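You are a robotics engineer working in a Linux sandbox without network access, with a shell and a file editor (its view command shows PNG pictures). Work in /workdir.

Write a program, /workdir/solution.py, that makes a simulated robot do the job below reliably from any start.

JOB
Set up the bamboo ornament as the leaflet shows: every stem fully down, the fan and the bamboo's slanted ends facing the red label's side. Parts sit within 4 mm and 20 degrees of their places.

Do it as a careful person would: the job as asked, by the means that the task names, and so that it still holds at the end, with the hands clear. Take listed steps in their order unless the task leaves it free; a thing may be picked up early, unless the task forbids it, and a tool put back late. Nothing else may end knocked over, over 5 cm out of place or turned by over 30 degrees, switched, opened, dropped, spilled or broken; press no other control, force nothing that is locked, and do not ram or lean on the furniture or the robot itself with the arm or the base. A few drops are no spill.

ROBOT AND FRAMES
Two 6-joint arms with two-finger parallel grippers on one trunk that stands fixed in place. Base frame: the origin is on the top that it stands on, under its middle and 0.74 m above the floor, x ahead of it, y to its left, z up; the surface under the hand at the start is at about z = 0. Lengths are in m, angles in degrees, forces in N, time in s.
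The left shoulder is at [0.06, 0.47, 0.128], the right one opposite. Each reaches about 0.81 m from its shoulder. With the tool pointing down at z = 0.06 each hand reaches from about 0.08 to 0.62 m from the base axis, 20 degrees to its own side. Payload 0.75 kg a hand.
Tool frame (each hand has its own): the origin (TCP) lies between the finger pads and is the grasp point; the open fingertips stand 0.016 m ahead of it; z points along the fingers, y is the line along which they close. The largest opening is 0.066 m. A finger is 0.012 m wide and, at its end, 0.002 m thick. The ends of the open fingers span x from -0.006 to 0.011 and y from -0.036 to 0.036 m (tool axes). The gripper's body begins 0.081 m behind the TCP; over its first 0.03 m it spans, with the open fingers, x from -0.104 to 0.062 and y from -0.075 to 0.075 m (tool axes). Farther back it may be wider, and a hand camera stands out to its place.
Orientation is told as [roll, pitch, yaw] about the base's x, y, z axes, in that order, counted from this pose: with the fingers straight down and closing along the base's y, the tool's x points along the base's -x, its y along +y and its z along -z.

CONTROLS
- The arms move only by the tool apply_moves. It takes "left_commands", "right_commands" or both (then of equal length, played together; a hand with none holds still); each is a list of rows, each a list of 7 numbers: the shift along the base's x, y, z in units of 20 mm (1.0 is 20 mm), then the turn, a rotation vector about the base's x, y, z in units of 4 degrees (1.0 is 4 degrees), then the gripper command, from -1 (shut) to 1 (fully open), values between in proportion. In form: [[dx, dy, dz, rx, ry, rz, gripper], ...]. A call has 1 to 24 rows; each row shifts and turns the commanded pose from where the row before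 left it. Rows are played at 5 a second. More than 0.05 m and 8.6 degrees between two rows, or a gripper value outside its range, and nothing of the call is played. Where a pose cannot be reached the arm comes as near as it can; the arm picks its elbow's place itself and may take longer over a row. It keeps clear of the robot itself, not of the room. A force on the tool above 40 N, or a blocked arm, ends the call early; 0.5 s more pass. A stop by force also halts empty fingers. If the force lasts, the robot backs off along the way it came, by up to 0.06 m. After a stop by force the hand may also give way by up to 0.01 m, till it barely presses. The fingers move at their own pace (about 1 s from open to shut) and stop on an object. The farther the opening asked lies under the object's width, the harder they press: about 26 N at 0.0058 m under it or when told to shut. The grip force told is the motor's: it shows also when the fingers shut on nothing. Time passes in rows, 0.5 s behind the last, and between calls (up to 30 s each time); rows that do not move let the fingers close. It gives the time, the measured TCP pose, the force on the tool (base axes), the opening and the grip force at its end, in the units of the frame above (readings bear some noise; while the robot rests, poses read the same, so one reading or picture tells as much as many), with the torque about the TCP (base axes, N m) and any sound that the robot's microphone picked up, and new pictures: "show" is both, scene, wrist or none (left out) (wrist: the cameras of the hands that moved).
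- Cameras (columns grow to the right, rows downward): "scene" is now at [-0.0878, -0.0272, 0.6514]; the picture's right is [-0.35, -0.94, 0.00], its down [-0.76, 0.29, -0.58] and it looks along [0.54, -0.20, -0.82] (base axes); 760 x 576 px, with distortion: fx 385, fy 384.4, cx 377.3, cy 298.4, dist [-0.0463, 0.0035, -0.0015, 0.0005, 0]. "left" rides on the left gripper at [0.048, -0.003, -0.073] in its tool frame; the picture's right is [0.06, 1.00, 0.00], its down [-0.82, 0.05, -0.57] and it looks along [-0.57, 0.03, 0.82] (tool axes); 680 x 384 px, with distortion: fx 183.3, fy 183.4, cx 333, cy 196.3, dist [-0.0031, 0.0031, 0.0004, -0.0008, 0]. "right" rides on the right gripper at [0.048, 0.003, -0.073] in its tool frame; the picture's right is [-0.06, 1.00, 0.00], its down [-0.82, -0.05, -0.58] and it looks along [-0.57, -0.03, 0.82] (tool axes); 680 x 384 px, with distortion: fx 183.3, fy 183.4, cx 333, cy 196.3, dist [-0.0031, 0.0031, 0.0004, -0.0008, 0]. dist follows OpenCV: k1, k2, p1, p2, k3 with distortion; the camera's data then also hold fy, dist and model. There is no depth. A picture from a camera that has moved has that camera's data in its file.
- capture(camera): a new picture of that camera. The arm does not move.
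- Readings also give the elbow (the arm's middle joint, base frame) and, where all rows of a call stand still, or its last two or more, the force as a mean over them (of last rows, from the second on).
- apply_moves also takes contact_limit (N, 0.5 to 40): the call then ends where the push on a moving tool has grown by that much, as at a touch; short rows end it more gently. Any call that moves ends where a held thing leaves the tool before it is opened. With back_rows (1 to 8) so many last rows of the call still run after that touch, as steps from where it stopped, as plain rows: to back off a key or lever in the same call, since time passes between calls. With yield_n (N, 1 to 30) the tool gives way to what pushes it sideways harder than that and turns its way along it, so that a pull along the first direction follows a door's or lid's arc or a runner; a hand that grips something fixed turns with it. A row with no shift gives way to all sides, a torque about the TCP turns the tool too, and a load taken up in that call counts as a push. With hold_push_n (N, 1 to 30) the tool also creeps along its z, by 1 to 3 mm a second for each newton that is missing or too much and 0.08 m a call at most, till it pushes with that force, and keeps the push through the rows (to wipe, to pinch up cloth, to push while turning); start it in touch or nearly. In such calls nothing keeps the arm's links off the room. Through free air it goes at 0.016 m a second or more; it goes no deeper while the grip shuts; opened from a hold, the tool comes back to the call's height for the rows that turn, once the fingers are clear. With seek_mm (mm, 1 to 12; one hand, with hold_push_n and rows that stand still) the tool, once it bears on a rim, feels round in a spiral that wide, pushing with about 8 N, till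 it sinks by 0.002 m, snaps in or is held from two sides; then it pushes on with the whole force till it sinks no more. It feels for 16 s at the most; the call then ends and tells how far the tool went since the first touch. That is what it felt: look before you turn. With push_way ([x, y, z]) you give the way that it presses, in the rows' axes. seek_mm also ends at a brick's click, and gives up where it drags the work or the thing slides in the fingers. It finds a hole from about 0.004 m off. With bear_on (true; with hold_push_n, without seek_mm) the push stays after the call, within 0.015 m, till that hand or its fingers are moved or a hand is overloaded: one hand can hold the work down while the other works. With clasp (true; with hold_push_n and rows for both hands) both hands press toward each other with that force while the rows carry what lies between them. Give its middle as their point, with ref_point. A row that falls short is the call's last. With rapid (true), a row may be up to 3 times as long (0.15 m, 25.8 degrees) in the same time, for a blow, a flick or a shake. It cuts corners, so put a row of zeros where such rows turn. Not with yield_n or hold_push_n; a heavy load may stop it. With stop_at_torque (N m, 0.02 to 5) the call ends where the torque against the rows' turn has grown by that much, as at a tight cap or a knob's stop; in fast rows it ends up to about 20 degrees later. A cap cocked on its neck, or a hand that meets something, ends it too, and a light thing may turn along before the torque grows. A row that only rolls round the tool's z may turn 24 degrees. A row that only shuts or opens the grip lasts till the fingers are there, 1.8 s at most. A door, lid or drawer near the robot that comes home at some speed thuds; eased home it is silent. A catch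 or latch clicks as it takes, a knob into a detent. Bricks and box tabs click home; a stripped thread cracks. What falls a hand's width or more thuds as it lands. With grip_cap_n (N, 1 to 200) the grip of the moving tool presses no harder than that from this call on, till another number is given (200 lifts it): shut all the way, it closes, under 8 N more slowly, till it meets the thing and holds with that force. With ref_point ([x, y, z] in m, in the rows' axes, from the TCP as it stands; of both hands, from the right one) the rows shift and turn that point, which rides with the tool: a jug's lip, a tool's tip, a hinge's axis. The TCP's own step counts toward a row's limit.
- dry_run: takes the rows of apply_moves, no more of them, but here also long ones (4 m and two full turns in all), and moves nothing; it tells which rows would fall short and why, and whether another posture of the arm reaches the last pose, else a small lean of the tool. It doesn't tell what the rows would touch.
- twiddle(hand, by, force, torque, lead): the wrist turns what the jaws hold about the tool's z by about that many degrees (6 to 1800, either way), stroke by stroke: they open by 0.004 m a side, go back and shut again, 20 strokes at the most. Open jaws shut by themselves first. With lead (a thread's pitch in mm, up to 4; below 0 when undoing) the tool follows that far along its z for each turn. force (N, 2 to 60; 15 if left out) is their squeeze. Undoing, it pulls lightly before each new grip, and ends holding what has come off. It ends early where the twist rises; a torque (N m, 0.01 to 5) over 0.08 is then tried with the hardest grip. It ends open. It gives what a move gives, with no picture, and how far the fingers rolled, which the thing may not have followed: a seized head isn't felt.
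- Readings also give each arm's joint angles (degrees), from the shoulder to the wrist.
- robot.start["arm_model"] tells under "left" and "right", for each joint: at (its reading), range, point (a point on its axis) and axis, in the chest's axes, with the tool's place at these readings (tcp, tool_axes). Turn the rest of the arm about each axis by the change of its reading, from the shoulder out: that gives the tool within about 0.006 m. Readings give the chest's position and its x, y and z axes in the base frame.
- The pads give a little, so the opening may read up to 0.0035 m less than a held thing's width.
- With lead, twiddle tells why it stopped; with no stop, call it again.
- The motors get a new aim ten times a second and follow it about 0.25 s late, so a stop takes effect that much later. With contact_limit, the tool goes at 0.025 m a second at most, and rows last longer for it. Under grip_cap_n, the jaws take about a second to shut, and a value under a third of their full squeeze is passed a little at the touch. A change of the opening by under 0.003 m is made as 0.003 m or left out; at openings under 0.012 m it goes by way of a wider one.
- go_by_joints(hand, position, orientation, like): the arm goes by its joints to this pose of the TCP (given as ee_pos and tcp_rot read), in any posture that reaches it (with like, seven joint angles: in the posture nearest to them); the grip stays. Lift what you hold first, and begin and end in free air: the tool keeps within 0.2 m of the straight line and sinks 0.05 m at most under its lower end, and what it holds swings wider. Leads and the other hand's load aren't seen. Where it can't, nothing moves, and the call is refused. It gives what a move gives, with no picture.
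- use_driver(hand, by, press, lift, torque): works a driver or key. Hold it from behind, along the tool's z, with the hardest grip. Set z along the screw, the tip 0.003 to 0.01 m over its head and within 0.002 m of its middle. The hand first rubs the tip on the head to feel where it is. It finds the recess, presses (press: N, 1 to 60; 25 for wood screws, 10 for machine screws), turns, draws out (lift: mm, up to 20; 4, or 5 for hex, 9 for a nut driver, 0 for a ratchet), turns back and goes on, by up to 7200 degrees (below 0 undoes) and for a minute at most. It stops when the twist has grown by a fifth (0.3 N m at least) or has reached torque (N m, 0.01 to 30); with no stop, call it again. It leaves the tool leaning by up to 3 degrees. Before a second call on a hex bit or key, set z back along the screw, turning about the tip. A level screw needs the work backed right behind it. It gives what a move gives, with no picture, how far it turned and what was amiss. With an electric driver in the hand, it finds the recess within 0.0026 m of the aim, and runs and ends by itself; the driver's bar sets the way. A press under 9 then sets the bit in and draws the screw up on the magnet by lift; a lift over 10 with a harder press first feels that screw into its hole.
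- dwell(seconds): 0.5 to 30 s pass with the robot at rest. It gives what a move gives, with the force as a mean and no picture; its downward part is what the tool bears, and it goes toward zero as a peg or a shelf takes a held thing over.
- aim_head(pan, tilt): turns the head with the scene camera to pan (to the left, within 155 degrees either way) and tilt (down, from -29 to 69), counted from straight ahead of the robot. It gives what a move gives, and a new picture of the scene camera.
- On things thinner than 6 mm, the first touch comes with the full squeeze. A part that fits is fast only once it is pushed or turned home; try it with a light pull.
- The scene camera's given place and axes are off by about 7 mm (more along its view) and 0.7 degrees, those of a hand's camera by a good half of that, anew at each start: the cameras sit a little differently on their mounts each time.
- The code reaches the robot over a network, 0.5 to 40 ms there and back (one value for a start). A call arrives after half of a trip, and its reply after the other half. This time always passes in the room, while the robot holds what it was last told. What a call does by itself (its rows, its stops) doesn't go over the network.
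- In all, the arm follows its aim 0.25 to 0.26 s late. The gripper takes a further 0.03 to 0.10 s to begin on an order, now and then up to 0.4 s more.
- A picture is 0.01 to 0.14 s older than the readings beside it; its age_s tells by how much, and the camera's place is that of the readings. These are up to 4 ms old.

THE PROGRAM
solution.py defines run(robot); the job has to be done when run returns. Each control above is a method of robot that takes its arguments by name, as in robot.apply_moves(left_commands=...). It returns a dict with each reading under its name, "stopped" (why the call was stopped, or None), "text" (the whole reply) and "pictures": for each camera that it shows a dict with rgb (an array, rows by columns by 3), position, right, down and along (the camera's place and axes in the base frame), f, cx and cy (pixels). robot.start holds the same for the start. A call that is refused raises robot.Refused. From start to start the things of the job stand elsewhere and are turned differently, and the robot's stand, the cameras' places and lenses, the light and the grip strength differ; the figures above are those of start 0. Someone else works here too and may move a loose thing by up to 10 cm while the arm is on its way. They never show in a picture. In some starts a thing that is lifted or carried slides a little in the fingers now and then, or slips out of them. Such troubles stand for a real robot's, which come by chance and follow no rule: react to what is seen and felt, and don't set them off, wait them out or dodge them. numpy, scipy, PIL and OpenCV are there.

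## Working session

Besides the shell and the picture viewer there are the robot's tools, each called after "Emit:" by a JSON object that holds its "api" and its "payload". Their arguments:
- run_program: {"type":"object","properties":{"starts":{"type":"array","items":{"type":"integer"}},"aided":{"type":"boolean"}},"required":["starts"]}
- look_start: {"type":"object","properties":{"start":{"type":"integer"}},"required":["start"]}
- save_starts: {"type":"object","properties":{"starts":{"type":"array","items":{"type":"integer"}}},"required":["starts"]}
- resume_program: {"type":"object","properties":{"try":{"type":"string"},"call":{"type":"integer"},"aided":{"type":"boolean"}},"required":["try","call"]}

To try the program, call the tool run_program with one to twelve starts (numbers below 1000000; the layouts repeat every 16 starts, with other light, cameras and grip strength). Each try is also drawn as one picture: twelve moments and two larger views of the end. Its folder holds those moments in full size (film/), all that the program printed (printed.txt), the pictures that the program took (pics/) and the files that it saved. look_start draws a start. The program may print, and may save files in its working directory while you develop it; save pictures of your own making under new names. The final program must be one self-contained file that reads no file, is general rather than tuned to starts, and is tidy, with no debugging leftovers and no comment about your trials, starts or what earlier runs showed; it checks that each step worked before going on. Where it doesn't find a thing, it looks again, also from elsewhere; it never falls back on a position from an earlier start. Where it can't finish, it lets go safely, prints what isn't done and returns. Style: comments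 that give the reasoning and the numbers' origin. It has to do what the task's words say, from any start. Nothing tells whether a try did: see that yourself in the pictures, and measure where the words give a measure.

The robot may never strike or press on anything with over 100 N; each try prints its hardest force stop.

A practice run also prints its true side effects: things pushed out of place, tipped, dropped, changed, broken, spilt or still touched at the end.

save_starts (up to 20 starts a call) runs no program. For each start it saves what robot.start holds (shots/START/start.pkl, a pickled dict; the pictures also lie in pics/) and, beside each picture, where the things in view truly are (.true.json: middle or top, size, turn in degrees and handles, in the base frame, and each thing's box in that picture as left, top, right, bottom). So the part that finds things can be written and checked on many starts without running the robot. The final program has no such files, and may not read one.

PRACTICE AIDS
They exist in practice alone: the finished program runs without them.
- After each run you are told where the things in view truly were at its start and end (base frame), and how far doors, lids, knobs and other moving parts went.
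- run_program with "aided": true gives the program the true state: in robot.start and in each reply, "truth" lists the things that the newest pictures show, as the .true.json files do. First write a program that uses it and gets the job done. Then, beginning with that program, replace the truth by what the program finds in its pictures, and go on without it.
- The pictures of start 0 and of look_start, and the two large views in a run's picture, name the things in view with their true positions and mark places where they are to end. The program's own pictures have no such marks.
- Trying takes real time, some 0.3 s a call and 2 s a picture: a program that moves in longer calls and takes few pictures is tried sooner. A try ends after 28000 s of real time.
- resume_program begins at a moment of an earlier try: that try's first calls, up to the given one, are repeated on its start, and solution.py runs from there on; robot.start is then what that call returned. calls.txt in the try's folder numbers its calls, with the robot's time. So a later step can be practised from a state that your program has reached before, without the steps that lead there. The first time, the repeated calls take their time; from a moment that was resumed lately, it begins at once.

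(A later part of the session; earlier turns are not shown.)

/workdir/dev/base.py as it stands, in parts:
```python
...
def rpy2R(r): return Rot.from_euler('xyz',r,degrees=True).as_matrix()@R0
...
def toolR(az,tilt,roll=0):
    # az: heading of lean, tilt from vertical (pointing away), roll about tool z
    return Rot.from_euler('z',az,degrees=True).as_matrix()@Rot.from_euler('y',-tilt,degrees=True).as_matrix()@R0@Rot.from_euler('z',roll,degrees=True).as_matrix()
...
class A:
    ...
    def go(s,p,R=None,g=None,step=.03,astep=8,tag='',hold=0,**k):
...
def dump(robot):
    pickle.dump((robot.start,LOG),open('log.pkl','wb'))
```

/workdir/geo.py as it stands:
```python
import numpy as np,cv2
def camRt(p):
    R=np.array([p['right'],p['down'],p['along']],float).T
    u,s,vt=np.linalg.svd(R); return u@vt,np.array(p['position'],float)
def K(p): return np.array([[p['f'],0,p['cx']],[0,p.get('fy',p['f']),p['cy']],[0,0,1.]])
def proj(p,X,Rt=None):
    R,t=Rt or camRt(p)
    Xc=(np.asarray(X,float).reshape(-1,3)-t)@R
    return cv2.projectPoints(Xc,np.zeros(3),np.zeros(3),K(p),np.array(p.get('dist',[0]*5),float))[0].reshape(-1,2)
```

View /workdir/runs/004_start0/film.png

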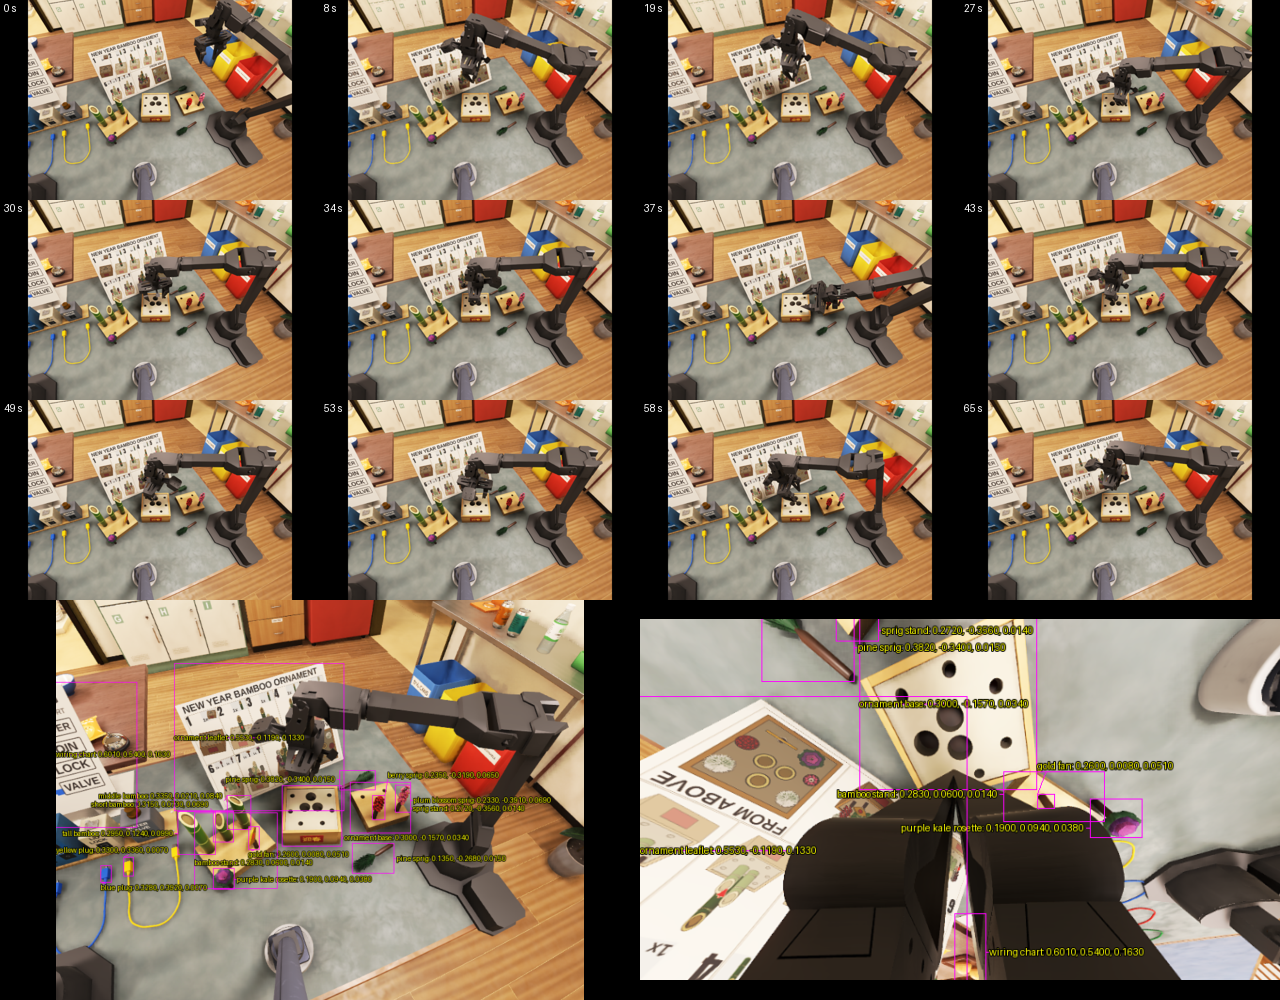

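```bash
cd /workdir; cat > mont.py <<'E'
import sys,cv2,numpy as np
def mont(ims,out,cols=2,scale=1,labels=None):
    ims=[cv2.imread(i) if isinstance(i,str) else i for i in ims]
    ims=[cv2.resize(i,None,fx=scale,fy=scale,interpolation=cv2.INTER_CUBIC if scale>1 else cv2.INTER_AREA) if scale!=1 else i.copy() for i in ims]
    h=max(i.shape[0] for i in ims); w=max(i.shape[1] for i in ims)
    rows=-(-len(ims)//cols); M=np.zeros((rows*h,cols*w,3),np.uint8)
    for k,i in enumerate(ims):
        if labels: cv2.putText(i,str(labels[k]),(4,16),0,.55,(0,0,0),3); cv2.putText(i,str(labels[k]),(4,16),0,.55,(0,255,255),1)
        M[k//cols*h:k//cols*h+i.shape[0],k%cols*w:k%cols*w+i.shape[1]]=i
    cv2.imwrite(out,M)
if __name__=='__main__':
    f=sys.argv[4:]; mont(f,sys.argv[1],int(sys.argv[2]),float(sys.argv[3]),[x.split('/')[-1] for x in f])
E
P=runs/004_start0/pics; python3 mont.py v/a.png 2 1 $P/0{37,38,39,41,42,43,50,55}_right.png; python3 -c "
from mont import *
mont([cv2.imread(f'$P/0{i}_scene.png')[40:340,280:600] for i in [37,39,40,41,44,45]],'v/b.png',3,1.8)"
```

```text
(no output)
```

View /workdir/v/a.png

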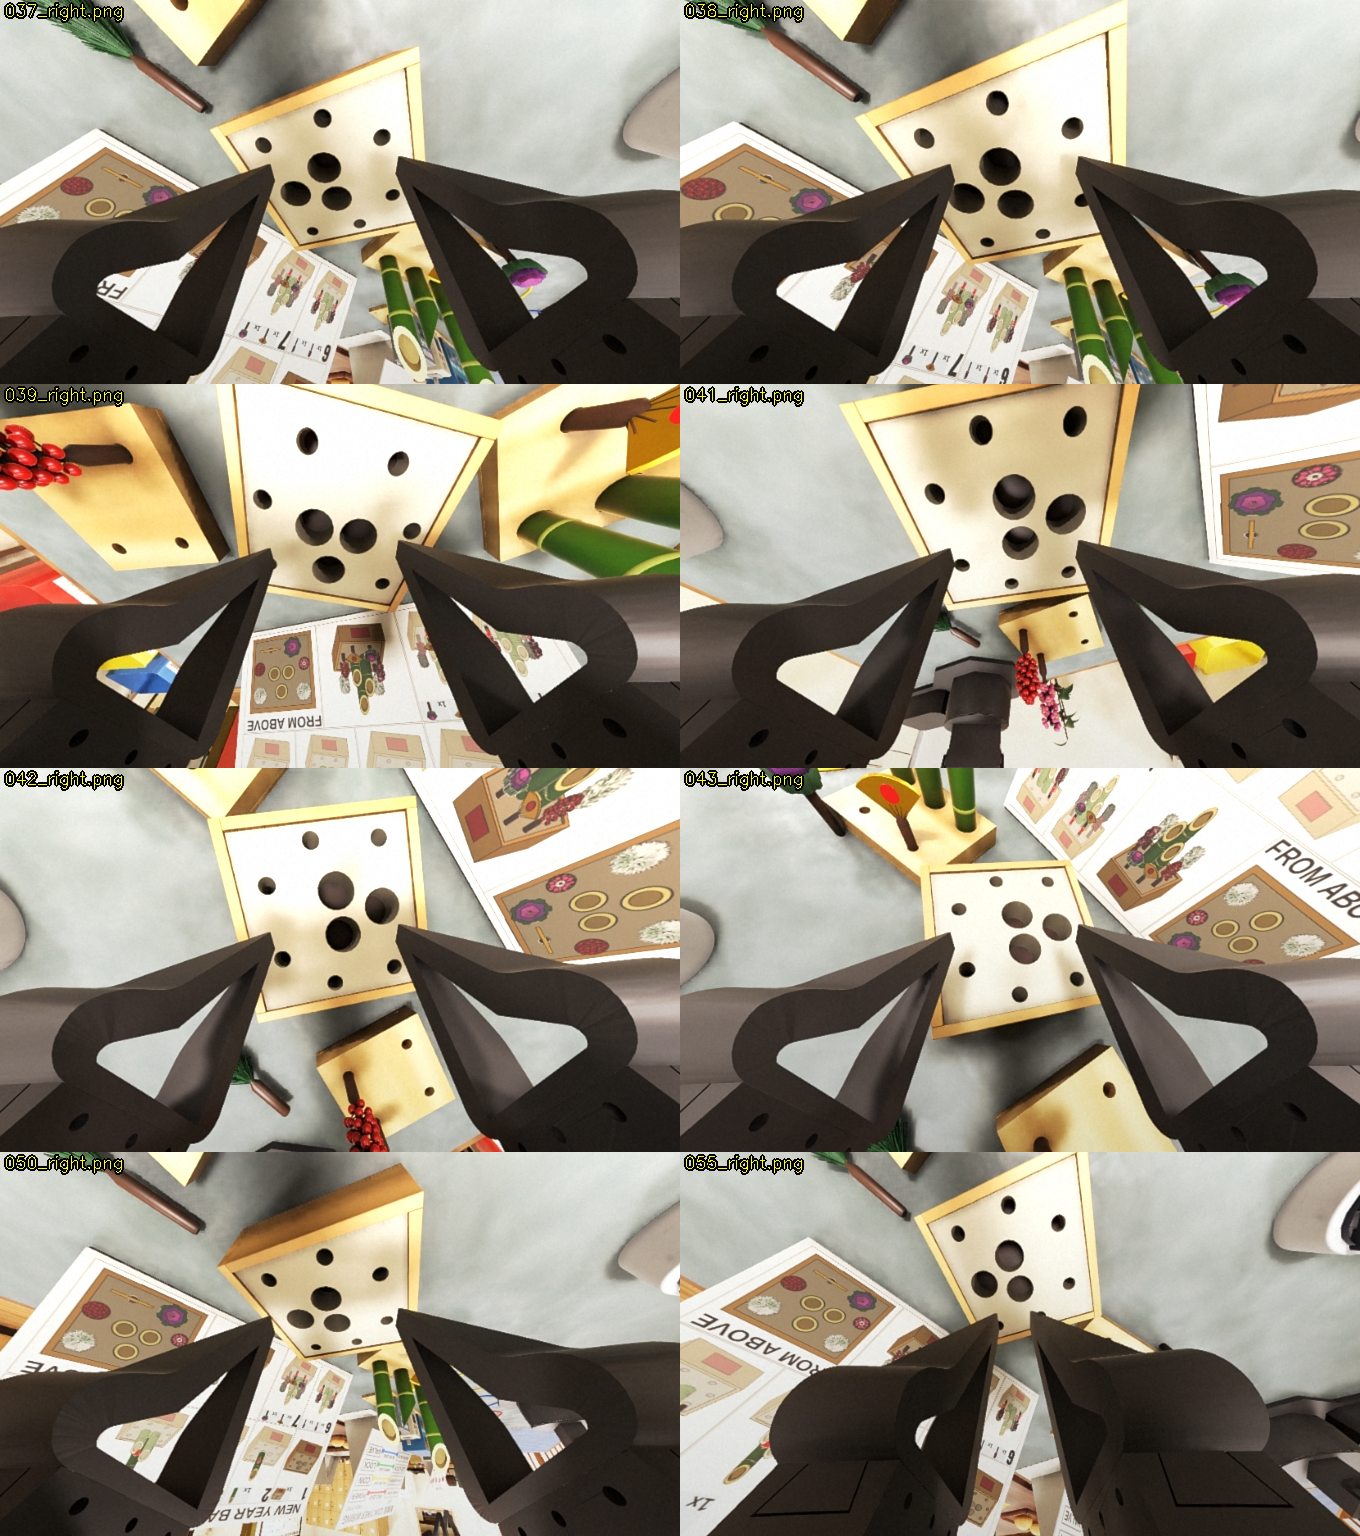

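View /workdir/v/b.png

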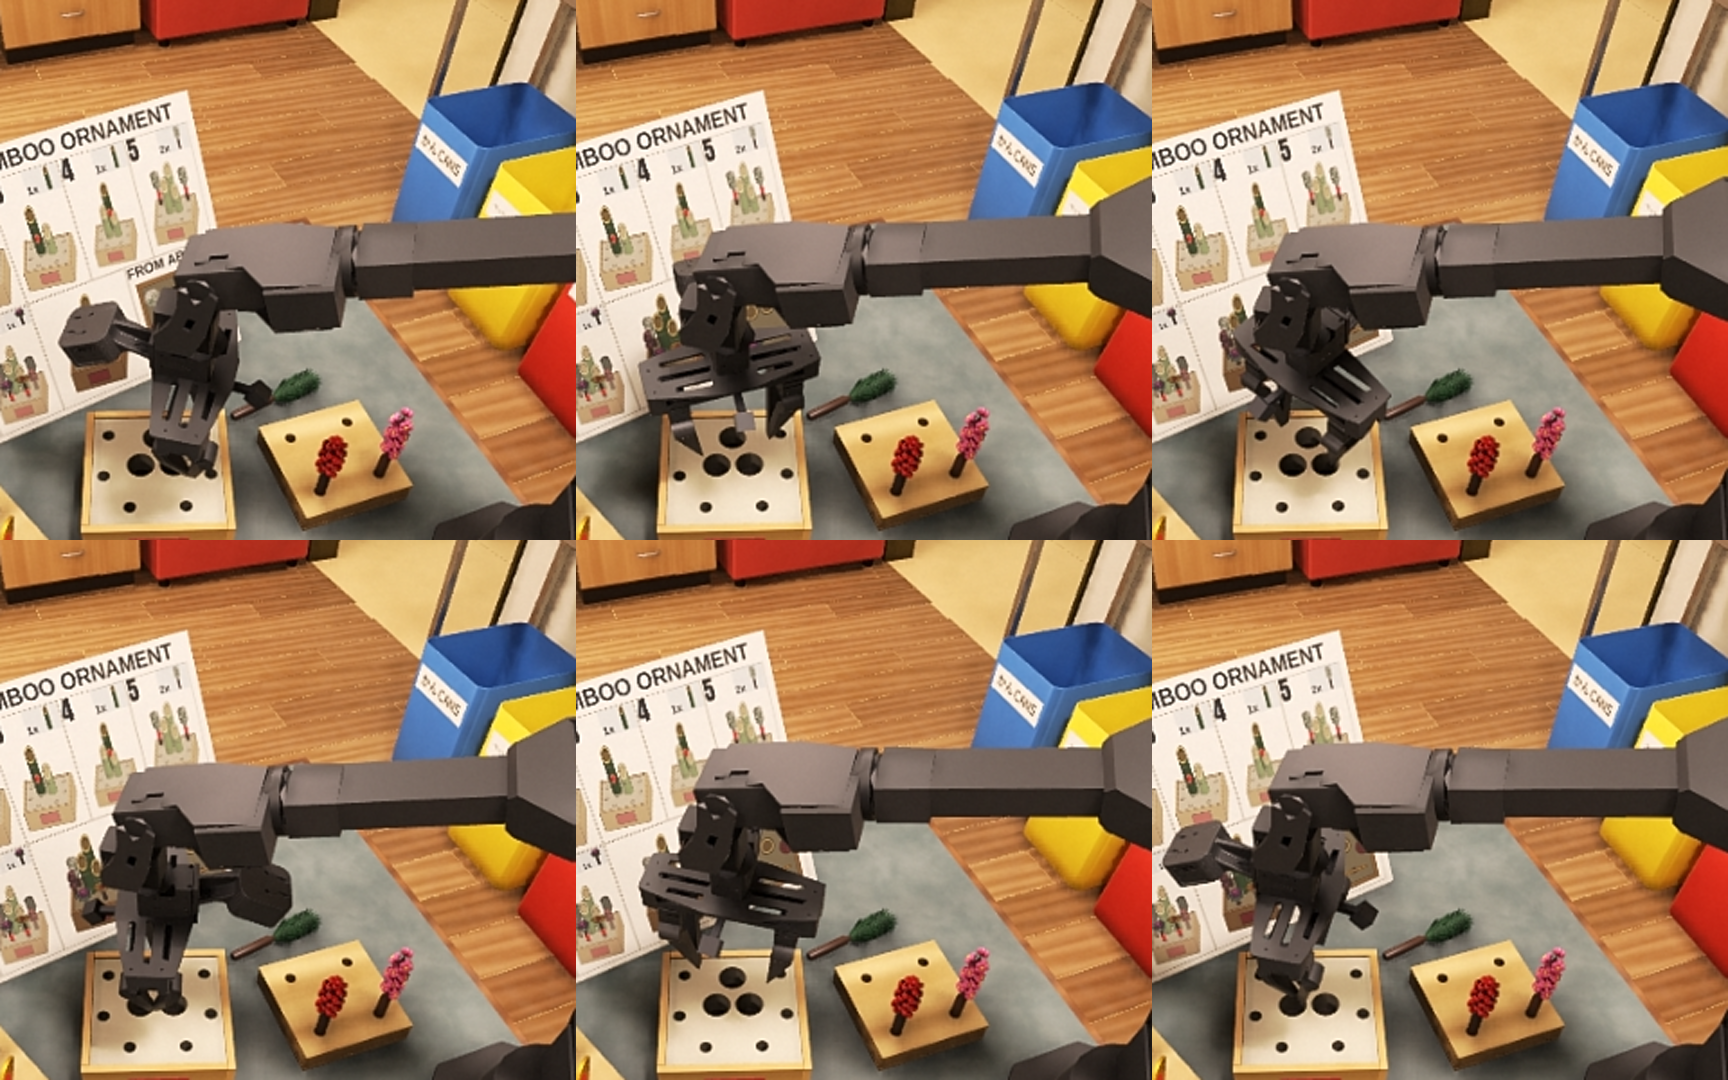

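```bash
cd /workdir; cat > cal1.py <<'E'
import pickle,numpy as np,cv2,sys
from geo import *
from scipy.optimize import least_squares
from scipy.spatial.transform import Rotation as Rot
from scipy.ndimage import map_coordinates
np.set_printoptions(precision=2,suppress=True,linewidth=200)
st,LOG=pickle.load(open('runs/004_start0/log.pkl','rb'))
def rays(p,uv):
    n=cv2.undistortPoints(np.asarray(uv,float).reshape(-1,1,2),K(p),np.array(p['dist'])).reshape(-1,2)
    return np.c_[n,np.ones(len(n))]
def holes(p):
    g=p['rgb'].astype(np.float32).mean(2)
    bg=cv2.morphologyEx(g,cv2.MORPH_CLOSE,cv2.getStructuringElement(cv2.MORPH_ELLIPSE,(61,61)))
    m=((g<.62*bg)&(bg>110)).astype(np.uint8)
    out=[]
    for c in cv2.findContours(m,cv2.RETR_LIST,cv2.CHAIN_APPROX_NONE)[0]:
        if len(c)<12: continue
        (x,y),(a,b),an=cv2.fitEllipse(c)
        ar=cv2.contourArea(c)
        if not(.9<ar/(np.pi*a*b/4+1e-9)<1.1) or a/b<.35 or b>90: continue
        if not m[int(np.clip(y,0,383)),int(np.clip(x,0,679))]: continue
        t=np.linspace(0,2*np.pi,32,endpoint=False); an=np.radians(an); Rm=np.array([[np.cos(an),-np.sin(an)],[np.sin(an),np.cos(an)]])
        P=np.c_[a/2*np.cos(t),b/2*np.sin(t)]@Rm.T+[x,y]; N=np.c_[np.cos(t)/a,np.sin(t)/b]@Rm.T; N/=np.linalg.norm(N,axis=1)[:,None]
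        s=np.arange(-2,3.01,.25); Q=P[:,None]+N[:,None]*s[None,:,None]
        v=map_coordinates(g,[Q[...,1],Q[...,0]],order=1); d=np.maximum(np.diff(v,axis=1),0)**2
        e=(d*(s[1:]-.125)).sum(1)/(d.sum(1)+1e-9)
        out.append(P+N*e[:,None])
    return out
yaw=np.radians(-109); Rb=Rot.from_euler('z',yaw).as_matrix(); cb=np.array([.3,-.157,0]); ZT=.066
V=[]
for tag,side,cp,cR,d in LOG:
    if 'right' not in d['pictures']: continue
    p=d['pictures']['right']; R,t=camRt(p); H=holes(p); L=[]
    for P in H:
        r=rays(p,P)@R.T; X=t+r*((ZT-t[2])/r[:,2])[:,None]; X=(X-cb)@Rb
        c=X.mean(0)[:2]
        if np.abs(c).max()<.09: L.append((c,np.linalg.norm(X[:,:2]-c,axis=1).mean(),rays(p,P)))
    V.append((tag,d,p,L))
    if len(V)<4:
        for c,r,_ in L: print(tag,c*1000,r*1000)
pickle.dump(V,open('v/V.pkl','wb'))
E
python3 cal1.py
```

```text
over [-47.32  37.19] 6.1078356356812735
over [-53.77 -14.23] 6.1086155972013225
over [-28.58 -53.63] 6.169008917988561
over [-15.07  -2.85] 14.15555095817609
over [ 3.3  31.33] 14.062192610813106
over [18.91 -3.86] 14.136077812183244
over [53.94 33.67] 6.164560192453623
over [ 27.82 -55.64] 6.215788031741409
over [ 56.28 -18.18] 6.09213642669789
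v 0.2 0 0 [-44.78  41.56] 6.087212310736361
v 0.2 0 0 [-52.41  -9.65] 6.24228399404527
v 0.2 0 0 [-27.95 -48.84] 6.296467953112066
v 0.2 0 0 [-13.27   1.46] 14.15088025732073
v 0.2 0 0 [ 5.67 35.12] 13.991675247404954
v 0.2 0 0 [20.6  -0.06] 14.16571310089257
v 0.2 0 0 [56.1 36.6] 6.221695054644148
v 0.2 0 0 [ 28.41 -51.61] 6.189772863744201
v 0.2 0 0 [ 57.53 -14.63] 6.194830450866176
v 0.13 0 0 [-43.48  44.71] 6.0643369622222
v 0.13 0 0 [-52.06  -5.97] 6.35103849284829
v 0.13 0 0 [-28.34 -45.32] 6.466920449966367
v 0.13 0 0 [-12.79   4.78] 14.156117138659111
v 0.13 0 0 [ 6.64 37.98] 13.986820530615521
v 0.13 0 0 [21.03  2.92] 14.183303899956488
v 0.13 0 0 [56.91 39.1 ] 6.254718651968963
v 0.13 0 0 [ 28.21 -48.37] 6.427921509775955
v 0.13 0 0 [ 57.71 -11.79] 6.367373863863562
```

```bash
cd /workdir; cat > cal2.py <<'E'
import pickle,numpy as np,cv2,sys
from geo import *
sys.path.insert(0,'dev'); from base import rpy2R
from scipy.optimize import least_squares
from scipy.spatial.transform import Rotation as Rot
np.set_printoptions(precision=2,suppress=True,linewidth=200)
V=pickle.load(open('v/V.pkl','rb'))
yaw=np.radians(-109); Rb=Rot.from_euler('z',yaw).as_matrix(); cb=np.array([.3,-.157,0]); ZT=.066
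H0=np.array([[17,0],[-17,0],[0,34],[-50,38],[50,38],[-55,-14],[55,-14],[-28,-52],[28,-52]])/1000.
obs=[]
for vi,(tag,d,p,L) in enumerate(V):
    C=np.array([l[0] for l in L]); best=None
    for c in C:
        for h in H0:
            if np.linalg.norm(c-h)>.03: continue
            D=np.linalg.norm((C-(c-h))[:,None]-H0,axis=2); sc=np.minimum(D.min(1),.01).sum()
            if best is None or sc<best[0]: best=sc,D
    D=best[1]; o=[(D[i].argmin(),L[i][2]) for i in range(len(L)) if D[i].min()<.01]
    obs.append(o)
def unpack(x):
    a=x[:9]; H=np.array([[a[0],a[1]],[-a[0],a[1]],[0,a[2]],[-a[3],a[4]],[a[3],a[4]],[-.055,a[5]],[.055,a[5]],[-a[6],a[7]],[a[6],a[7]]])
    return H,x[9:11],x[11:].reshape(-1,6)
def res(x):
    H,rad,P=unpack(x); out=[[(x[1]+.002)*1e4,x[8]]]
    for (tag,d,p,L),o,e in zip(V,obs,P):
        R,t=camRt(p); R=Rot.from_rotvec(e[3:]).as_matrix()@R; t=t+e[:3]
        for k,r in o:
            r=r@R.T; X=t+r*((ZT-t[2])/r[:,2])[:,None]; X=(X-cb)@Rb
            out.append((np.linalg.norm(X[:,:2]-H[k],axis=1)-rad[int(k>2)])*1000)
    return np.concatenate(out)
x0=np.r_[.017,0,.034,.05,.038,-.014,.028,-.052,0,.014,.006,np.zeros(6*len(V))]
s=least_squares(res,x0,loss='soft_l1',f_scale=.2,x_scale=.01); H,rad,P=unpack(s.x)
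print(H*1000,rad*1000,np.median(np.abs(s.fun)))
out=[]
for (tag,d,p,L),o,e in zip(V,obs,P):
    R,t=camRt(p); Rt=rpy2R(d['right_tcp_rot']); pt=np.array(d['right_ee_pos'])
    dR=Rot.from_rotvec(e[3:]).as_matrix(); tcp=t+e[:3]+dR@(pt-t)
    print(f'{tag:16}',len(o),'cam d',e[:3]*1000,'rot',np.degrees(e[3:]),'tcp d',(tcp-pt)*1000,'| tool: cam d',e[:3]@Rt*1000,'rot',np.degrees(e[3:])@Rt,'mount',(t-pt)@Rt*1000)
    out.append((d,dR@R,t+e[:3]))
pickle.dump(out,open('v/poses.pkl','wb'))
E
python3 cal2.py
```

```text
[[ 16.98  -2.  ]
 [-16.98  -2.  ]
 [  0.    32.99]
 [-50.95  36.97]
 [ 50.95  36.97]
 [-55.   -15.  ]
 [ 55.   -15.  ]
 [-28.   -53.04]
 [ 28.   -53.04]] [14.29  6.31] 0.07720052375689976
over             9 cam d [-7.87  3.3  -0.73] rot [-0.67 -2.18  2.03] tcp d [-6.38  3.56  0.04] | tool: cam d [2.24 8.23 0.78] rot [ 2.15 -0.81 -2.02] mount [ 47.91   2.28 -72.78]
v 0.2 0 0        9 cam d [-6.05  4.82 -0.05] rot [-0.98 -2.    2.65] tcp d [-5.18  4.98  0.39] | tool: cam d [-0.16  7.74  0.06] rot [ 2.22 -0.43 -2.62] mount [ 48.06   2.05 -72.83]
v 0.13 0 0       9 cam d [-6.14  4.22 -0.41] rot [-0.88 -1.99  3.09] tcp d [-5.65  4.77  0.08] | tool: cam d [0.37 7.44 0.43] rot [ 2.1 -0.5 -3.1] mount [ 47.54   1.88 -72.55]
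v 0.11 0 0       7 cam d [-6.01  4.28 -0.61] rot [-0.86 -1.92  3.22] tcp d [-5.63  4.88 -0.15] | tool: cam d [0.25 7.37 0.63] rot [ 2.08 -0.48 -3.2 ] mount [ 47.9    1.85 -72.7 ]
v 0.13 0 60      8 cam d [-8.81  3.24 -2.06] rot [-1.1  -1.92  3.12] tcp d [-5.93  4.43 -0.31] | tool: cam d [9.15 2.11 2.05] rot [ 0.85 -2.1  -3.09] mount [ 46.83   2.07 -72.76]
v 0.13 0 120     9 cam d [-10.64   4.65  -1.63] rot [-1.09 -1.72  3.08] tcp d [-6.    4.23 -0.21] | tool: cam d [ 8.46 -7.97  1.56] rot [-1.23 -1.73 -3.02] mount [ 47.04   2.95 -72.73]
v 0.13 0 170     8 cam d [-10.93   7.09  -0.68] rot [-1.05 -1.57  3.11] tcp d [-6.58  4.5  -0.53] | tool: cam d [  1.34 -12.97   0.59] rot [-1.98 -0.2  -3.04] mount [ 47.53   3.81 -72.98]
v 0.13 30 170    9 cam d [-11.64   7.93   0.58] rot [-1.31 -2.06  3.16] tcp d [-7.93  6.02  0.87] | tool: cam d [  2.03 -13.91  -1.01] rot [-0.73  0.13 -3.92] mount [ 47.44   3.5  -72.71]
v 0.13 55 170    9 cam d [-11.99   8.3    0.65] rot [-1.56 -2.43  2.93] tcp d [-9.6   7.28  1.07] | tool: cam d [  2.66 -14.32  -0.94] rot [ 0.56  0.34 -4.06] mount [ 47.     3.65 -73.14]
v 0.15 0 90      8 cam d [-9.85  3.86 -2.03] rot [-1.03 -1.86  2.88] tcp d [-5.93  4.44 -0.25] | tool: cam d [10.14 -3.06  1.99] rot [-0.37 -2.14 -2.84] mount [ 46.8    2.35 -72.76]
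v 0.15 0 0       8 cam d [-6.75  4.57 -0.85] rot [-0.88 -2.14  2.87] tcp d [-5.88  5.02 -0.24] | tool: cam d [0.52 8.13 0.88] rot [ 2.23 -0.61 -2.87] mount [ 47.86   2.08 -72.81]
v 0.15 0 -90     8 cam d [-6.76  7.95  0.77] rot [-0.69 -1.63  2.88] tcp d [-6.21  5.15 -0.68] | tool: cam d [-10.24  -2.08  -0.65] rot [ 0.41  1.79 -2.84] mount [ 48.67   3.25 -72.8 ]
v 0.15 0 -170    8 cam d [-9.41  7.95 -0.01] rot [-1.   -1.3   2.93] tcp d [-6.13  4.76 -0.31] | tool: cam d [ -1.73 -12.2   -0.01] rot [-1.72  0.33 -2.87] mount [ 47.57   3.85 -72.67]
v 0.15 30 -170   8 cam d [-11.45   9.08   1.06] rot [-1.43 -2.3   3.01] tcp d [-7.99  6.28  0.57] | tool: cam d [ -1.91 -14.5   -0.88] rot [-0.93  0.45 -3.92] mount [ 47.67   3.85 -73.07]
v 0.15 0 -90     8 cam d [-6.67  7.73  0.83] rot [-0.63 -1.64  2.92] tcp d [-6.08  4.98 -0.6 ] | tool: cam d [-9.98 -2.2  -0.72] rot [ 0.43  1.76 -2.88] mount [ 48.44   3.24 -72.82]
v 0.15 20 0      9 cam d [-5.22  4.58 -0.17] rot [-1.18 -2.5   2.97] tcp d [-5.79  5.74  0.58] | tool: cam d [-0.39  6.92  0.36] rot [ 1.56 -0.55 -3.7 ] mount [ 48.27   2.04 -72.97]
v 0.15 -25 0     8 cam d [-7.26  4.51 -1.54] rot [-0.39 -1.21  2.67] tcp d [-5.86  4.37 -1.39] | tool: cam d [0.12 8.5  1.77] rot [ 2.21 -0.42 -1.91] mount [ 47.98   1.93 -73.07]
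g0.5             9 cam d [-6.48  4.57 -0.57] rot [-0.93 -1.95  2.65] tcp d [-5.67  4.79 -0.13] | tool: cam d [0.31 7.92 0.59] rot [ 2.15 -0.45 -2.62] mount [ 47.92   1.95 -72.63]
g0               8 cam d [-6.39  4.34 -0.47] rot [-0.86 -1.92  2.65] tcp d [-5.63  4.64  0.  ] | tool: cam d [0.44 7.71 0.49] rot [ 2.08 -0.48 -2.62] mount [ 47.86   1.87 -72.54]
g-0.5            7 cam d [-6.73  4.34 -0.53] rot [-0.88 -2.01  2.6 ] tcp d [-5.81  4.59 -0.02] | tool: cam d [0.65 7.98 0.56] rot [ 2.17 -0.52 -2.57] mount [ 47.84   2.01 -72.54]
g-1              8 cam d [-6.89  4.46 -0.52] rot [-0.91 -2.06  2.62] tcp d [-5.94  4.69  0.  ] | tool: cam d [0.65 8.18 0.54] rot [ 2.22 -0.52 -2.6 ] mount [ 47.92   1.95 -72.53]
```

```bash
cd /workdir; cat > cal3.py <<'E'
import pickle,numpy as np,cv2,sys
from geo import *
sys.path.insert(0,'dev'); from base import rpy2R
from scipy.optimize import least_squares
from scipy.spatial.transform import Rotation as Rot
np.set_printoptions(precision=2,suppress=True,linewidth=200)
P=pickle.load(open('v/poses.pkl','rb'))
st,LOG=pickle.load(open('runs/004_start0/log.pkl','rb'))
M=st['arm_model']['right']; ch=np.array(st['chest position']); J=[0,1,3,4,5,6]
def fk(q):
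    R=np.eye(3); t=np.zeros(3); ax=[];pt=[]
    for j in J:
        a=np.array(M['axis'][j]); a=a/np.linalg.norm(a); p=np.array(M['point'][j])
        ax.append(R@a); pt.append(R@p+t+ch)
        r=Rot.from_rotvec(a*np.radians(q[j]-M['at'][j])).as_matrix()
        t=t+R@(p-r@p); R=R@r
    return R@np.array(M['tool_axes']).T,R@M['tcp']+t+ch,np.array(ax),np.array(pt)
for d,Rc,tc in P:
    R,t,_,_=fk(d['right_joint angles']); Rr=rpy2R(d['right_tcp_rot']); p=d['pictures']['right']; Rg,tg=camRt(p)
    print((t-d['right_ee_pos'])*1000,Rot.from_matrix(R@Rr.T).as_rotvec(degrees=True),'mount fk',(tg-t)@R*1000,Rot.from_matrix(R.T@Rg).as_rotvec(degrees=True),Rot.from_matrix(Rr.T@Rg).as_rotvec(degrees=True))
def res(x,w=1):
    out=[]
    for d,Rc,tc in P:
        R,t,ax,pt=fk(d['right_joint angles']); Rg,tg=camRt(d['pictures']['right'])
        dq=x[:6].copy()
        arm=np.array([np.cross(t-pt[j],[0,0,-1])@ax[j] for j in range(6)])
        dq+=x[12:18]*arm*w
        rv=ax.T@dq; dp=sum(np.cross(ax[j],tg-pt[j])*dq[j] for j in range(6))
        R2=Rot.from_rotvec(rv+R@x[9:12]).as_matrix()@Rg; t2=tg+dp+R@x[6:9]+x[18:21]
        out.append(np.r_[(t2-tc)*1000,Rot.from_matrix(R2@Rc.T).as_rotvec(degrees=True)*3])
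    return np.r_[np.concatenate(out),x[:6]/.05*.3,x[6:9]/.004*.3,x[9:12]/.007*.3,x[12:18]/.1*.3,x[18:21]/.001*.3]
for w in [0,1]:
    s=least_squares(res,np.zeros(21),args=(w,)); x=s.x
    print('dq',np.degrees(x[:6]),'mount',x[6:9]*1000,np.degrees(x[9:12]),'sag deg/m',np.degrees(x[12:18]),x[18:]*1000)
    r=s.fun[:len(P)*6].reshape(-1,6)/[1,1,1,3,3,3]; print(r.std(0))
print(r)
E
python3 cal3.py
```

```text
[ 0.03 -0.18 -0.26] [-0.05  0.03 -0.  ] mount fk [ 47.86   2.42 -72.99] [-26.97 -28.5   90.3 ] [-26.92 -28.46  90.31]
[ 0.13 -0.04  0.04] [ 0.04 -0.02  0.05] mount fk [ 48.05   2.23 -72.83] [-26.88 -28.46  90.32] [-26.93 -28.48  90.27]
[ 0.32 -0.09 -0.58] [-0.04  0.03  0.02] mount fk [ 47.73   2.21 -73.08] [-26.95 -28.54  90.31] [-26.91 -28.5   90.29]
[ 0.54 -0.34 -0.29] [-0.05  0.03 -0.08] mount fk [ 48.04   2.42 -72.95] [-26.96 -28.46  90.2 ] [-26.9  -28.45  90.28]
[ 0.21  0.13 -0.16] [ 0.06 -0.    0.04] mount fk [ 47.03   2.02 -72.91] [-26.81 -28.47  90.29] [-26.86 -28.4   90.27]
[-0.06  0.04 -0.06] [ 0.04 -0.02  0.06] mount fk [ 47.01   3.09 -72.77] [-26.74 -28.59  90.26] [-26.76 -28.53  90.22]
[ 0.01  0.08 -0.07] [ 0.03  0.07 -0.01] mount fk [ 47.45   3.74 -73.06] [-26.8  -28.52  90.23] [-26.74 -28.58  90.22]
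[ 0.19 -0.33 -0.46] [-0.11 -0.   -0.02] mount fk [ 47.71   3.3  -73.14] [-26.74 -28.49  90.25] [-26.86 -28.52  90.24]
[ 0.07 -0.34 -0.28] [-0.04 -0.03  0.  ] mount fk [ 47.38   3.51 -73.14] [-26.81 -28.57  90.31] [-26.85 -28.55  90.28]
[ 0.25 -0.02  0.04] [ 0.06 -0.1   0.07] mount fk [ 46.94   2.41 -72.75] [-26.73 -28.53  90.25] [-26.87 -28.46  90.21]
[ 0.15 -0.15 -0.16] [-0.05  0.03 -0.09] mount fk [ 47.91   2.21 -72.92] [-26.92 -28.56  90.21] [-26.86 -28.54  90.3 ]
[ 0.11 -0.11  0.17] [0.01 0.02 0.03] mount fk [ 48.49   3.25 -72.64] [-26.91 -28.58  90.23] [-26.94 -28.59  90.2 ]
[ 0.29 -0.08  0.46] [ 0.08 -0.04  0.05] mount fk [ 47.53   3.59 -72.13] [-26.88 -28.66  90.26] [-26.79 -28.6   90.22]
[0.05 0.08 0.22] [ 0.01 -0.01  0.  ] mount fk [ 47.52   3.89 -72.91] [-26.86 -28.62  90.26] [-26.85 -28.61  90.26]
[-0.26 -0.16  0.06] [-0.02 -0.04  0.07] mount fk [ 48.61   3.   -72.73] [-26.91 -28.67  90.3 ] [-26.88 -28.62  90.24]
[ 0.55 -0.07 -0.12] [ 0.04 -0.04  0.01] mount fk [ 48.42   2.53 -73.22] [-26.89 -28.47  90.27] [-26.93 -28.51  90.24]
[ 0.01 -0.07  0.08] [-0.03  0.05 -0.03] mount fk [ 47.96   2.01 -72.97] [-26.94 -28.53  90.21] [-26.92 -28.47  90.24]
[-0.2  -0.21  0.16] [ 0.04 -0.02  0.05] mount fk [ 47.57   1.98 -72.52] [-26.93 -28.49  90.32] [-26.98 -28.5   90.26]
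[ 0.   -0.11  0.06] [ 0.04 -0.02  0.05] mount fk [ 47.71   2.   -72.52] [-26.93 -28.5   90.31] [-26.98 -28.51  90.26]
[-0.24 -0.32 -0.56] [-0.04  0.04  0.05] mount fk [ 47.52   2.08 -73.06] [-27.01 -28.57  90.29] [-26.98 -28.51  90.26]
[-0.14 -0.32 -0.66] [-0.04  0.04  0.05] mount fk [ 47.66   2.09 -73.15] [-27.01 -28.58  90.29] [-26.98 -28.52  90.25]
dq [ 1.02  0.26 -0.58 -2.02 -0.02 -1.41] mount [-0.19 -0.03  0.24] [ 0.1  -0.19 -0.04] sag deg/m [ 0.  0. -0.  0.  0.  0.] [-7.76  2.29 -1.33]
[0.39 0.44 0.23 0.07 0.13 0.06]
dq [ 1.02 -0.02 -0.13 -2.02 -0.   -1.41] mount [-0.21 -0.03 -0.19] [ 0.1  -0.21 -0.04] sag deg/m [-0.    0.26 -0.95 -0.01 -0.22  0.  ] [-7.2   3.02 -2.07]
[0.39 0.44 0.22 0.09 0.11 0.06]
[[ 0.5   1.   -0.03 -0.17  0.22  0.03]
 [-0.05 -0.86 -0.54  0.15  0.01  0.04]
 [ 0.41 -0.16 -0.27  0.08  0.05  0.01]
 [ 0.1  -0.03 -0.23  0.09  0.04  0.01]
 [ 0.24  0.19  0.11  0.06  0.02 -0.06]
 [ 0.07  0.23  0.04 -0.05  0.04 -0.03]
 [ 0.38 -0.07  0.32  0.    0.07 -0.06]
 [ 0.21  0.14 -0.14 -0.02  0.02  0.05]
 [-0.95  1.01 -0.04  0.08  0.11  0.22]
 [ 0.12  0.    0.09 -0.11  0.02  0.06]
 [ 0.36 -0.17  0.07  0.04  0.18  0.07]
 [-0.09 -0.24  0.34 -0.01  0.    0.04]
 [-0.51 -0.41  0.24  0.02 -0.18 -0.02]
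 [ 0.78 -0.56  0.23  0.12  0.24  0.1 ]
 [-0.23  0.04  0.33 -0.08  0.01  0.01]
 [ 0.12 -0.68  0.16  0.14  0.15  0.04]
 [-0.57  0.43  0.14 -0.15 -0.23  0.03]
 [-0.2  -0.18 -0.1   0.07 -0.03 -0.02]
 [-0.28  0.05 -0.21  0.01 -0.07 -0.02]
 [ 0.04  0.06 -0.15  0.03  0.03  0.03]
 [ 0.2  -0.06 -0.17  0.06  0.07  0.01]]
```

```bash
cd /workdir; cat >> dev/base.py <<'E'
np.set_printoptions(precision=2,suppress=True,linewidth=200)
def U(az): return np.array([np.cos(np.radians(az)),np.sin(np.radians(az)),0])
Z=np.array([0,0,1.])
E
cat > dev/e2.py <<'E'
def run(robot):
    try: main(robot)
    finally: dump(robot)
def main(robot):
    a=A(robot,'right'); l=A(robot,'left')
    # pine close-ups
    P=np.array([.135,-.268,0])+[.006,-.004,0]
    a.go(P+[0,0,.2],toolR(70,0))
    a.go(P+[0,0,.06]-.01*U(100),toolR(100,-20),show='wrist',tag='pine1',hold=2)
    a.go(P+[0.04,0,.035],toolR(100,-20),show='wrist',tag='pine2',hold=2)
    a.go(P+[-0.03,0,.05],toolR(100,-20),show='wrist',tag='pine3',hold=2)
    a.go(P+[0,0,.22],toolR(70,0))
    # berry / plum
    B=np.array([.235,-.355,0])
    a.go(B+[0,0,.22],toolR(0,0),show='wrist',tag='sprigs top',hold=2)
    a.go(B+[-.03,0,.15],toolR(0,-10),show='wrist',tag='sprigs top',hold=2)
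    a.go(B+[0,0,.22],toolR(0,0))
    a.go([.30,-.26,.24],toolR(90,0))
    a.go([.31,-.22,.22],toolR(150,0),show='wrist',tag='x',hold=2)
    a.go([.28,-.2,.25],toolR(55,0),show='wrist',tag='x',hold=2)
    # left: bamboos, kale, fan
    l.go([.25,.25,.28],toolR(-45,0))
    l.go([.2,.13,.24],toolR(-45,0),show='wrist',tag='l1',hold=2)
    l.go([.16,.15,.14],toolR(-45,15),show='wrist',tag='l2',hold=2)
    l.go([.15,.135,.085],toolR(-45,30),show='wrist',tag='l3',hold=2)
    l.go([.16,.15,.16],toolR(-45,15))
    l.go([.24,.07,.15],toolR(-15,35),show='wrist',tag='l4',hold=2)
    l.go([.22,.03,.13],toolR(-15,35),show='wrist',tag='l5',hold=2)
    l.go([.22,.07,.25],toolR(-45,15))
    l.go([.315,.073,.22],toolR(-45,0),show='wrist',tag='l6',hold=2)
    l.go([.3,.1,.3],toolR(-45,20))
    # the left camera looks at the right gripper
    l.go([.28,.03,.30],toolR(-75,55),show='wrist',tag='g',hold=2)
    for roll in [0,-45,-90,-135,-170]:
        a.go([.30,-.12,.22],toolR(100,0,0)@Rot.from_euler('z',roll+45 if False else roll,degrees=True).as_matrix() if roll>-100 else toolR(55,0,roll+10),show='wrist',hold=2,tag=f'r{roll}')
        l.go(l.cp,show='both',tag=f'g{roll}')
E
cat dev/base.py dev/e2.py > solution.py
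```

```text
(no output)
```

Emit:
{"api": "run_program", "payload": {"starts": [0], "aided": true}}

```text
start 0: the program ran to its end; ended at 54 s after 32 calls; force stops 0; side effects: none; picture: runs/005_start0/film.png
truly, at the start (base frame, m): ornament base middle [0.3, -0.157, 0.034], turned -109.0 degrees; short bamboo middle [0.315, 0.073, 0.069], turned -118.0 degrees; middle bamboo middle [0.335, 0.021, 0.084], turned 2.0 degrees; tall bamboo middle [0.295, 0.124, 0.099], turned -33.0 degrees; pine sprig middle [0.382, -0.34, 0.015], turned 10.0 degrees; pine sprig middle [0.135, -0.268, 0.015], turned -168.0 degrees; plum blossom sprig middle [0.233, -0.391, 0.069], turned -92.0 degrees; berry sprig middle [0.235, -0.319, 0.065], turned -92.0 degrees; purple kale rosette middle [0.19, 0.094, 0.038], turned -163.0 degrees; gold fan middle [0.26, 0.008, 0.051], turned -28.0 degrees; wiring chart middle [0.601, 0.54, 0.163], turned -90.0 degrees; sprig stand middle [0.272, -0.356, 0.014], turned -92.0 degrees; blue plug middle [0.328, 0.392, 0.007], turned -90.0 degrees; yellow plug middle [0.33, 0.336, 0.007], turned -90.0 degrees; yellow plug middle [0.33, 0.216, 0.007], turned -90.0 degrees; yellow lead middle [0.22, 0.276, 0.003]
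truly, at the end (base frame, m): ornament base middle [0.3, -0.157, 0.034], turned -109.0 degrees; short bamboo middle [0.315, 0.073, 0.069], turned -118.0 degrees; middle bamboo middle [0.335, 0.021, 0.084], turned 2.0 degrees; tall bamboo middle [0.295, 0.124, 0.099], turned -33.0 degrees; pine sprig middle [0.382, -0.34, 0.015], turned 10.0 degrees; pine sprig middle [0.135, -0.268, 0.015], turned -168.0 degrees; plum blossom sprig middle [0.233, -0.391, 0.069], turned -92.0 degrees; berry sprig middle [0.235, -0.319, 0.065], turned -92.0 degrees; purple kale rosette middle [0.127, 0.139, 0.038], turned 143.0 degrees; gold fan middle [0.26, 0.008, 0.051], turned -28.0 degrees; bamboo stand middle [0.283, 0.06, 0.014], turned -68.0 degrees; ornament leaflet middle [0.553, -0.119, 0.133], turned -80.0 degrees; sprig stand middle [0.272, -0.356, 0.014], turned -92.0 degrees; yellow plug middle [0.33, 0.216, 0.007], turned -90.0 degrees; yellow lead middle [0.22, 0.276, 0.003]; yellow plug middle [0.33, 0.336, 0.007], turned -90.0 degrees
[ 0.6 -0.3  0.2] F [ 3.3 -7.4  1.4] q [ 77.9  -9.6   0.  119.3 -10.   58.6  37.3] w 0.0659 None
l3 t 30.2 err mm [-2.2  2.5  3.9] deg [-0.1 -0.6  0.3] F [-0.8 -2.4  2.1] q [ 86.8  -8.1   0.  133.2 -35.   36.8  67. ] w 0.0659 None
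 t 31.4 err mm [-4.4  4.4 -5.8] deg [ 1.  -0.5 -0. ] F [-1.6 -0.4 -4.7] q [ 78.5 -11.1   0.  117.9 -10.1  61.8  37.1] w 0.0659 None
l4 t 33.3 err mm [-1.1  4.6 -2.9] deg [ 0.9 -0.5 -0. ] F [-0.5  7.7 -1.1] q [ 79.7   6.8   0.  104.4 -37.8  59.2  81.5] w 0.0659 None
l5 t 34.6 err mm [ 0.9  5.  -4.6] deg [ 1.1 -0.5  0. ] F [ 0.6  9.2 -0.3] q [ 83.2  14.7   0.   97.7 -38.6  60.3  85.3] w 0.0659 None
 t 36.1 err mm [ -2.5   0.4 -12.3] deg [ 1.5 -0.1  0.3] F [ 0.2 -0.5 -4.5] q [71.9  5.5  0.  82.5 -7.5 80.2 27.5] w 0.0659 None
l6 t 37.8 err mm [-3.2  1.  -2.3] deg [0.5 0.1 0.2] F [-5.5 10.8 -5.7] q [57.6 23.3  0.  59.5 -0.2 97.7 12.7] w 0.0659 None
 t 39.1 err mm [ 1.7 -2.4 -5. ] deg [1.  0.4 0. ] F [ 6.5 -8.5  5.4] q [59.3  5.4  0.  72.5 -5.  83.7 13.9] w 0.0659 None
g t 41.2 err mm [-1.7 -3.9 -6.5] deg [0.7 0.9 0. ] F [ 4.  -8.7  3. ] q [ 58.3  -4.    0.   98.   24.1  35.6 -29.5] w 0.0659 None
r0 t 43.3 err mm [-1.9 -2.9 -3.2] deg [-0.3  1.1 -0.9] F [-5.4 -8.7 -4.4] q [ 55.2  12.7   0.   75.6   0.7  92.6 -43.9] w 0.0659 None
g0 t 44.0 err mm [-1.7 -3.6 -6.6] deg [0.7 0.9 0. ] F [ 3.6 -7.4  2.3] q [ 58.3  -4.1   0.   98.1  24.1  35.6 -29.5] w 0.0659 None
r-45 t 46.2 err mm [-1.4 -1.1 -3.2] deg [-0.6  1.5 -0.4] F [-5.2 -5.3 -2.4] q [ 55.2  13.4   0.   74.5   0.8  93.4 -89.4] w 0.0659 None
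g-45 t 46.9 err mm [-2.1 -3.2 -6.6] deg [0.7 0.9 0.1] F [ 3.1 -6.1  2.4] q [ 58.3  -4.1   0.   98.2  24.2  35.6 -29.5] w 0.0659 None
r-90 t 49.0 err mm [-0.4 -1.8 -3.6] deg [-1.3  1.5 -0.6] F [-3.2 -4.1 -1.8] q [  55.2   13.8    0.    74.     0.5   94.  -134.2] w 0.0659 None
g-90 t 49.8 err mm [-2.  -3.  -6.6] deg [0.7 0.9 0.1] F [ 2.2 -4.9  2.1] q [ 58.3  -4.2   0.   98.2  24.2  35.6 -29.6] w 0.0659 None
r-135 t 51.1 err mm [-0.2 -0.8 -3.7] deg [-1.1  1.3  0.1] F [-0.7 -1.3 -0.3] q [  55.3   13.9    0.    74.     0.4   93.8 -124.9] w 0.0659 None
g-135 t 51.8 err mm [-2.  -2.8 -6.6] deg [0.7 0.9 0.1] F [ 2.1 -6.4  1.8] q [ 58.2  -4.2   0.   98.2  24.2  35.6 -29.6] w 0.0659 None
r-170 t 53.8 err mm [-0.1 -1.8 -3.3] deg [-1.7  1.2 -0.7] F [-0.5 -0.7  0. ] q [  55.4   14.     0.    73.8    0.1   94.2 -159. ] w 0.0659 None
g-170 t 54.5 err mm [-1.8 -2.7 -6.7] deg [0.7 0.9 0.1] F [ 2.2 -5.   1.2] q [ 58.2  -4.2   0.   98.3  24.2  35.6 -29.6] w 0.0659 None
```

```bash
cd /workdir; P=runs/005_start0/pics; ls $P/*.png | xargs -n1 basename | tr '\n' ' '; python3 mont.py v/a.png 2 1.4 $(ls $P/*_right.png | sed -n '2,7p');  python3 mont.py v/b.png 2 1.4 $(ls $P/*_left.png | sed -n '2,7p')
```

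```text
000_left.png 000_right.png 000_scene.png 002_right.png 003_right.png 005_right.png 007_right.png 009_right.png 013_right.png 014_right.png 017_left.png 018_left.png 020_left.png 022_left.png 023_left.png 026_left.png 028_left.png 030_right.png 031_left.png 031_scene.png 032_right.png 033_left.png 033_scene.png 034_right.png 035_left.png 035_scene.png 036_right.png 037_left.png 037_scene.png 038_right.png 039_left.png 039_scene.png 
```

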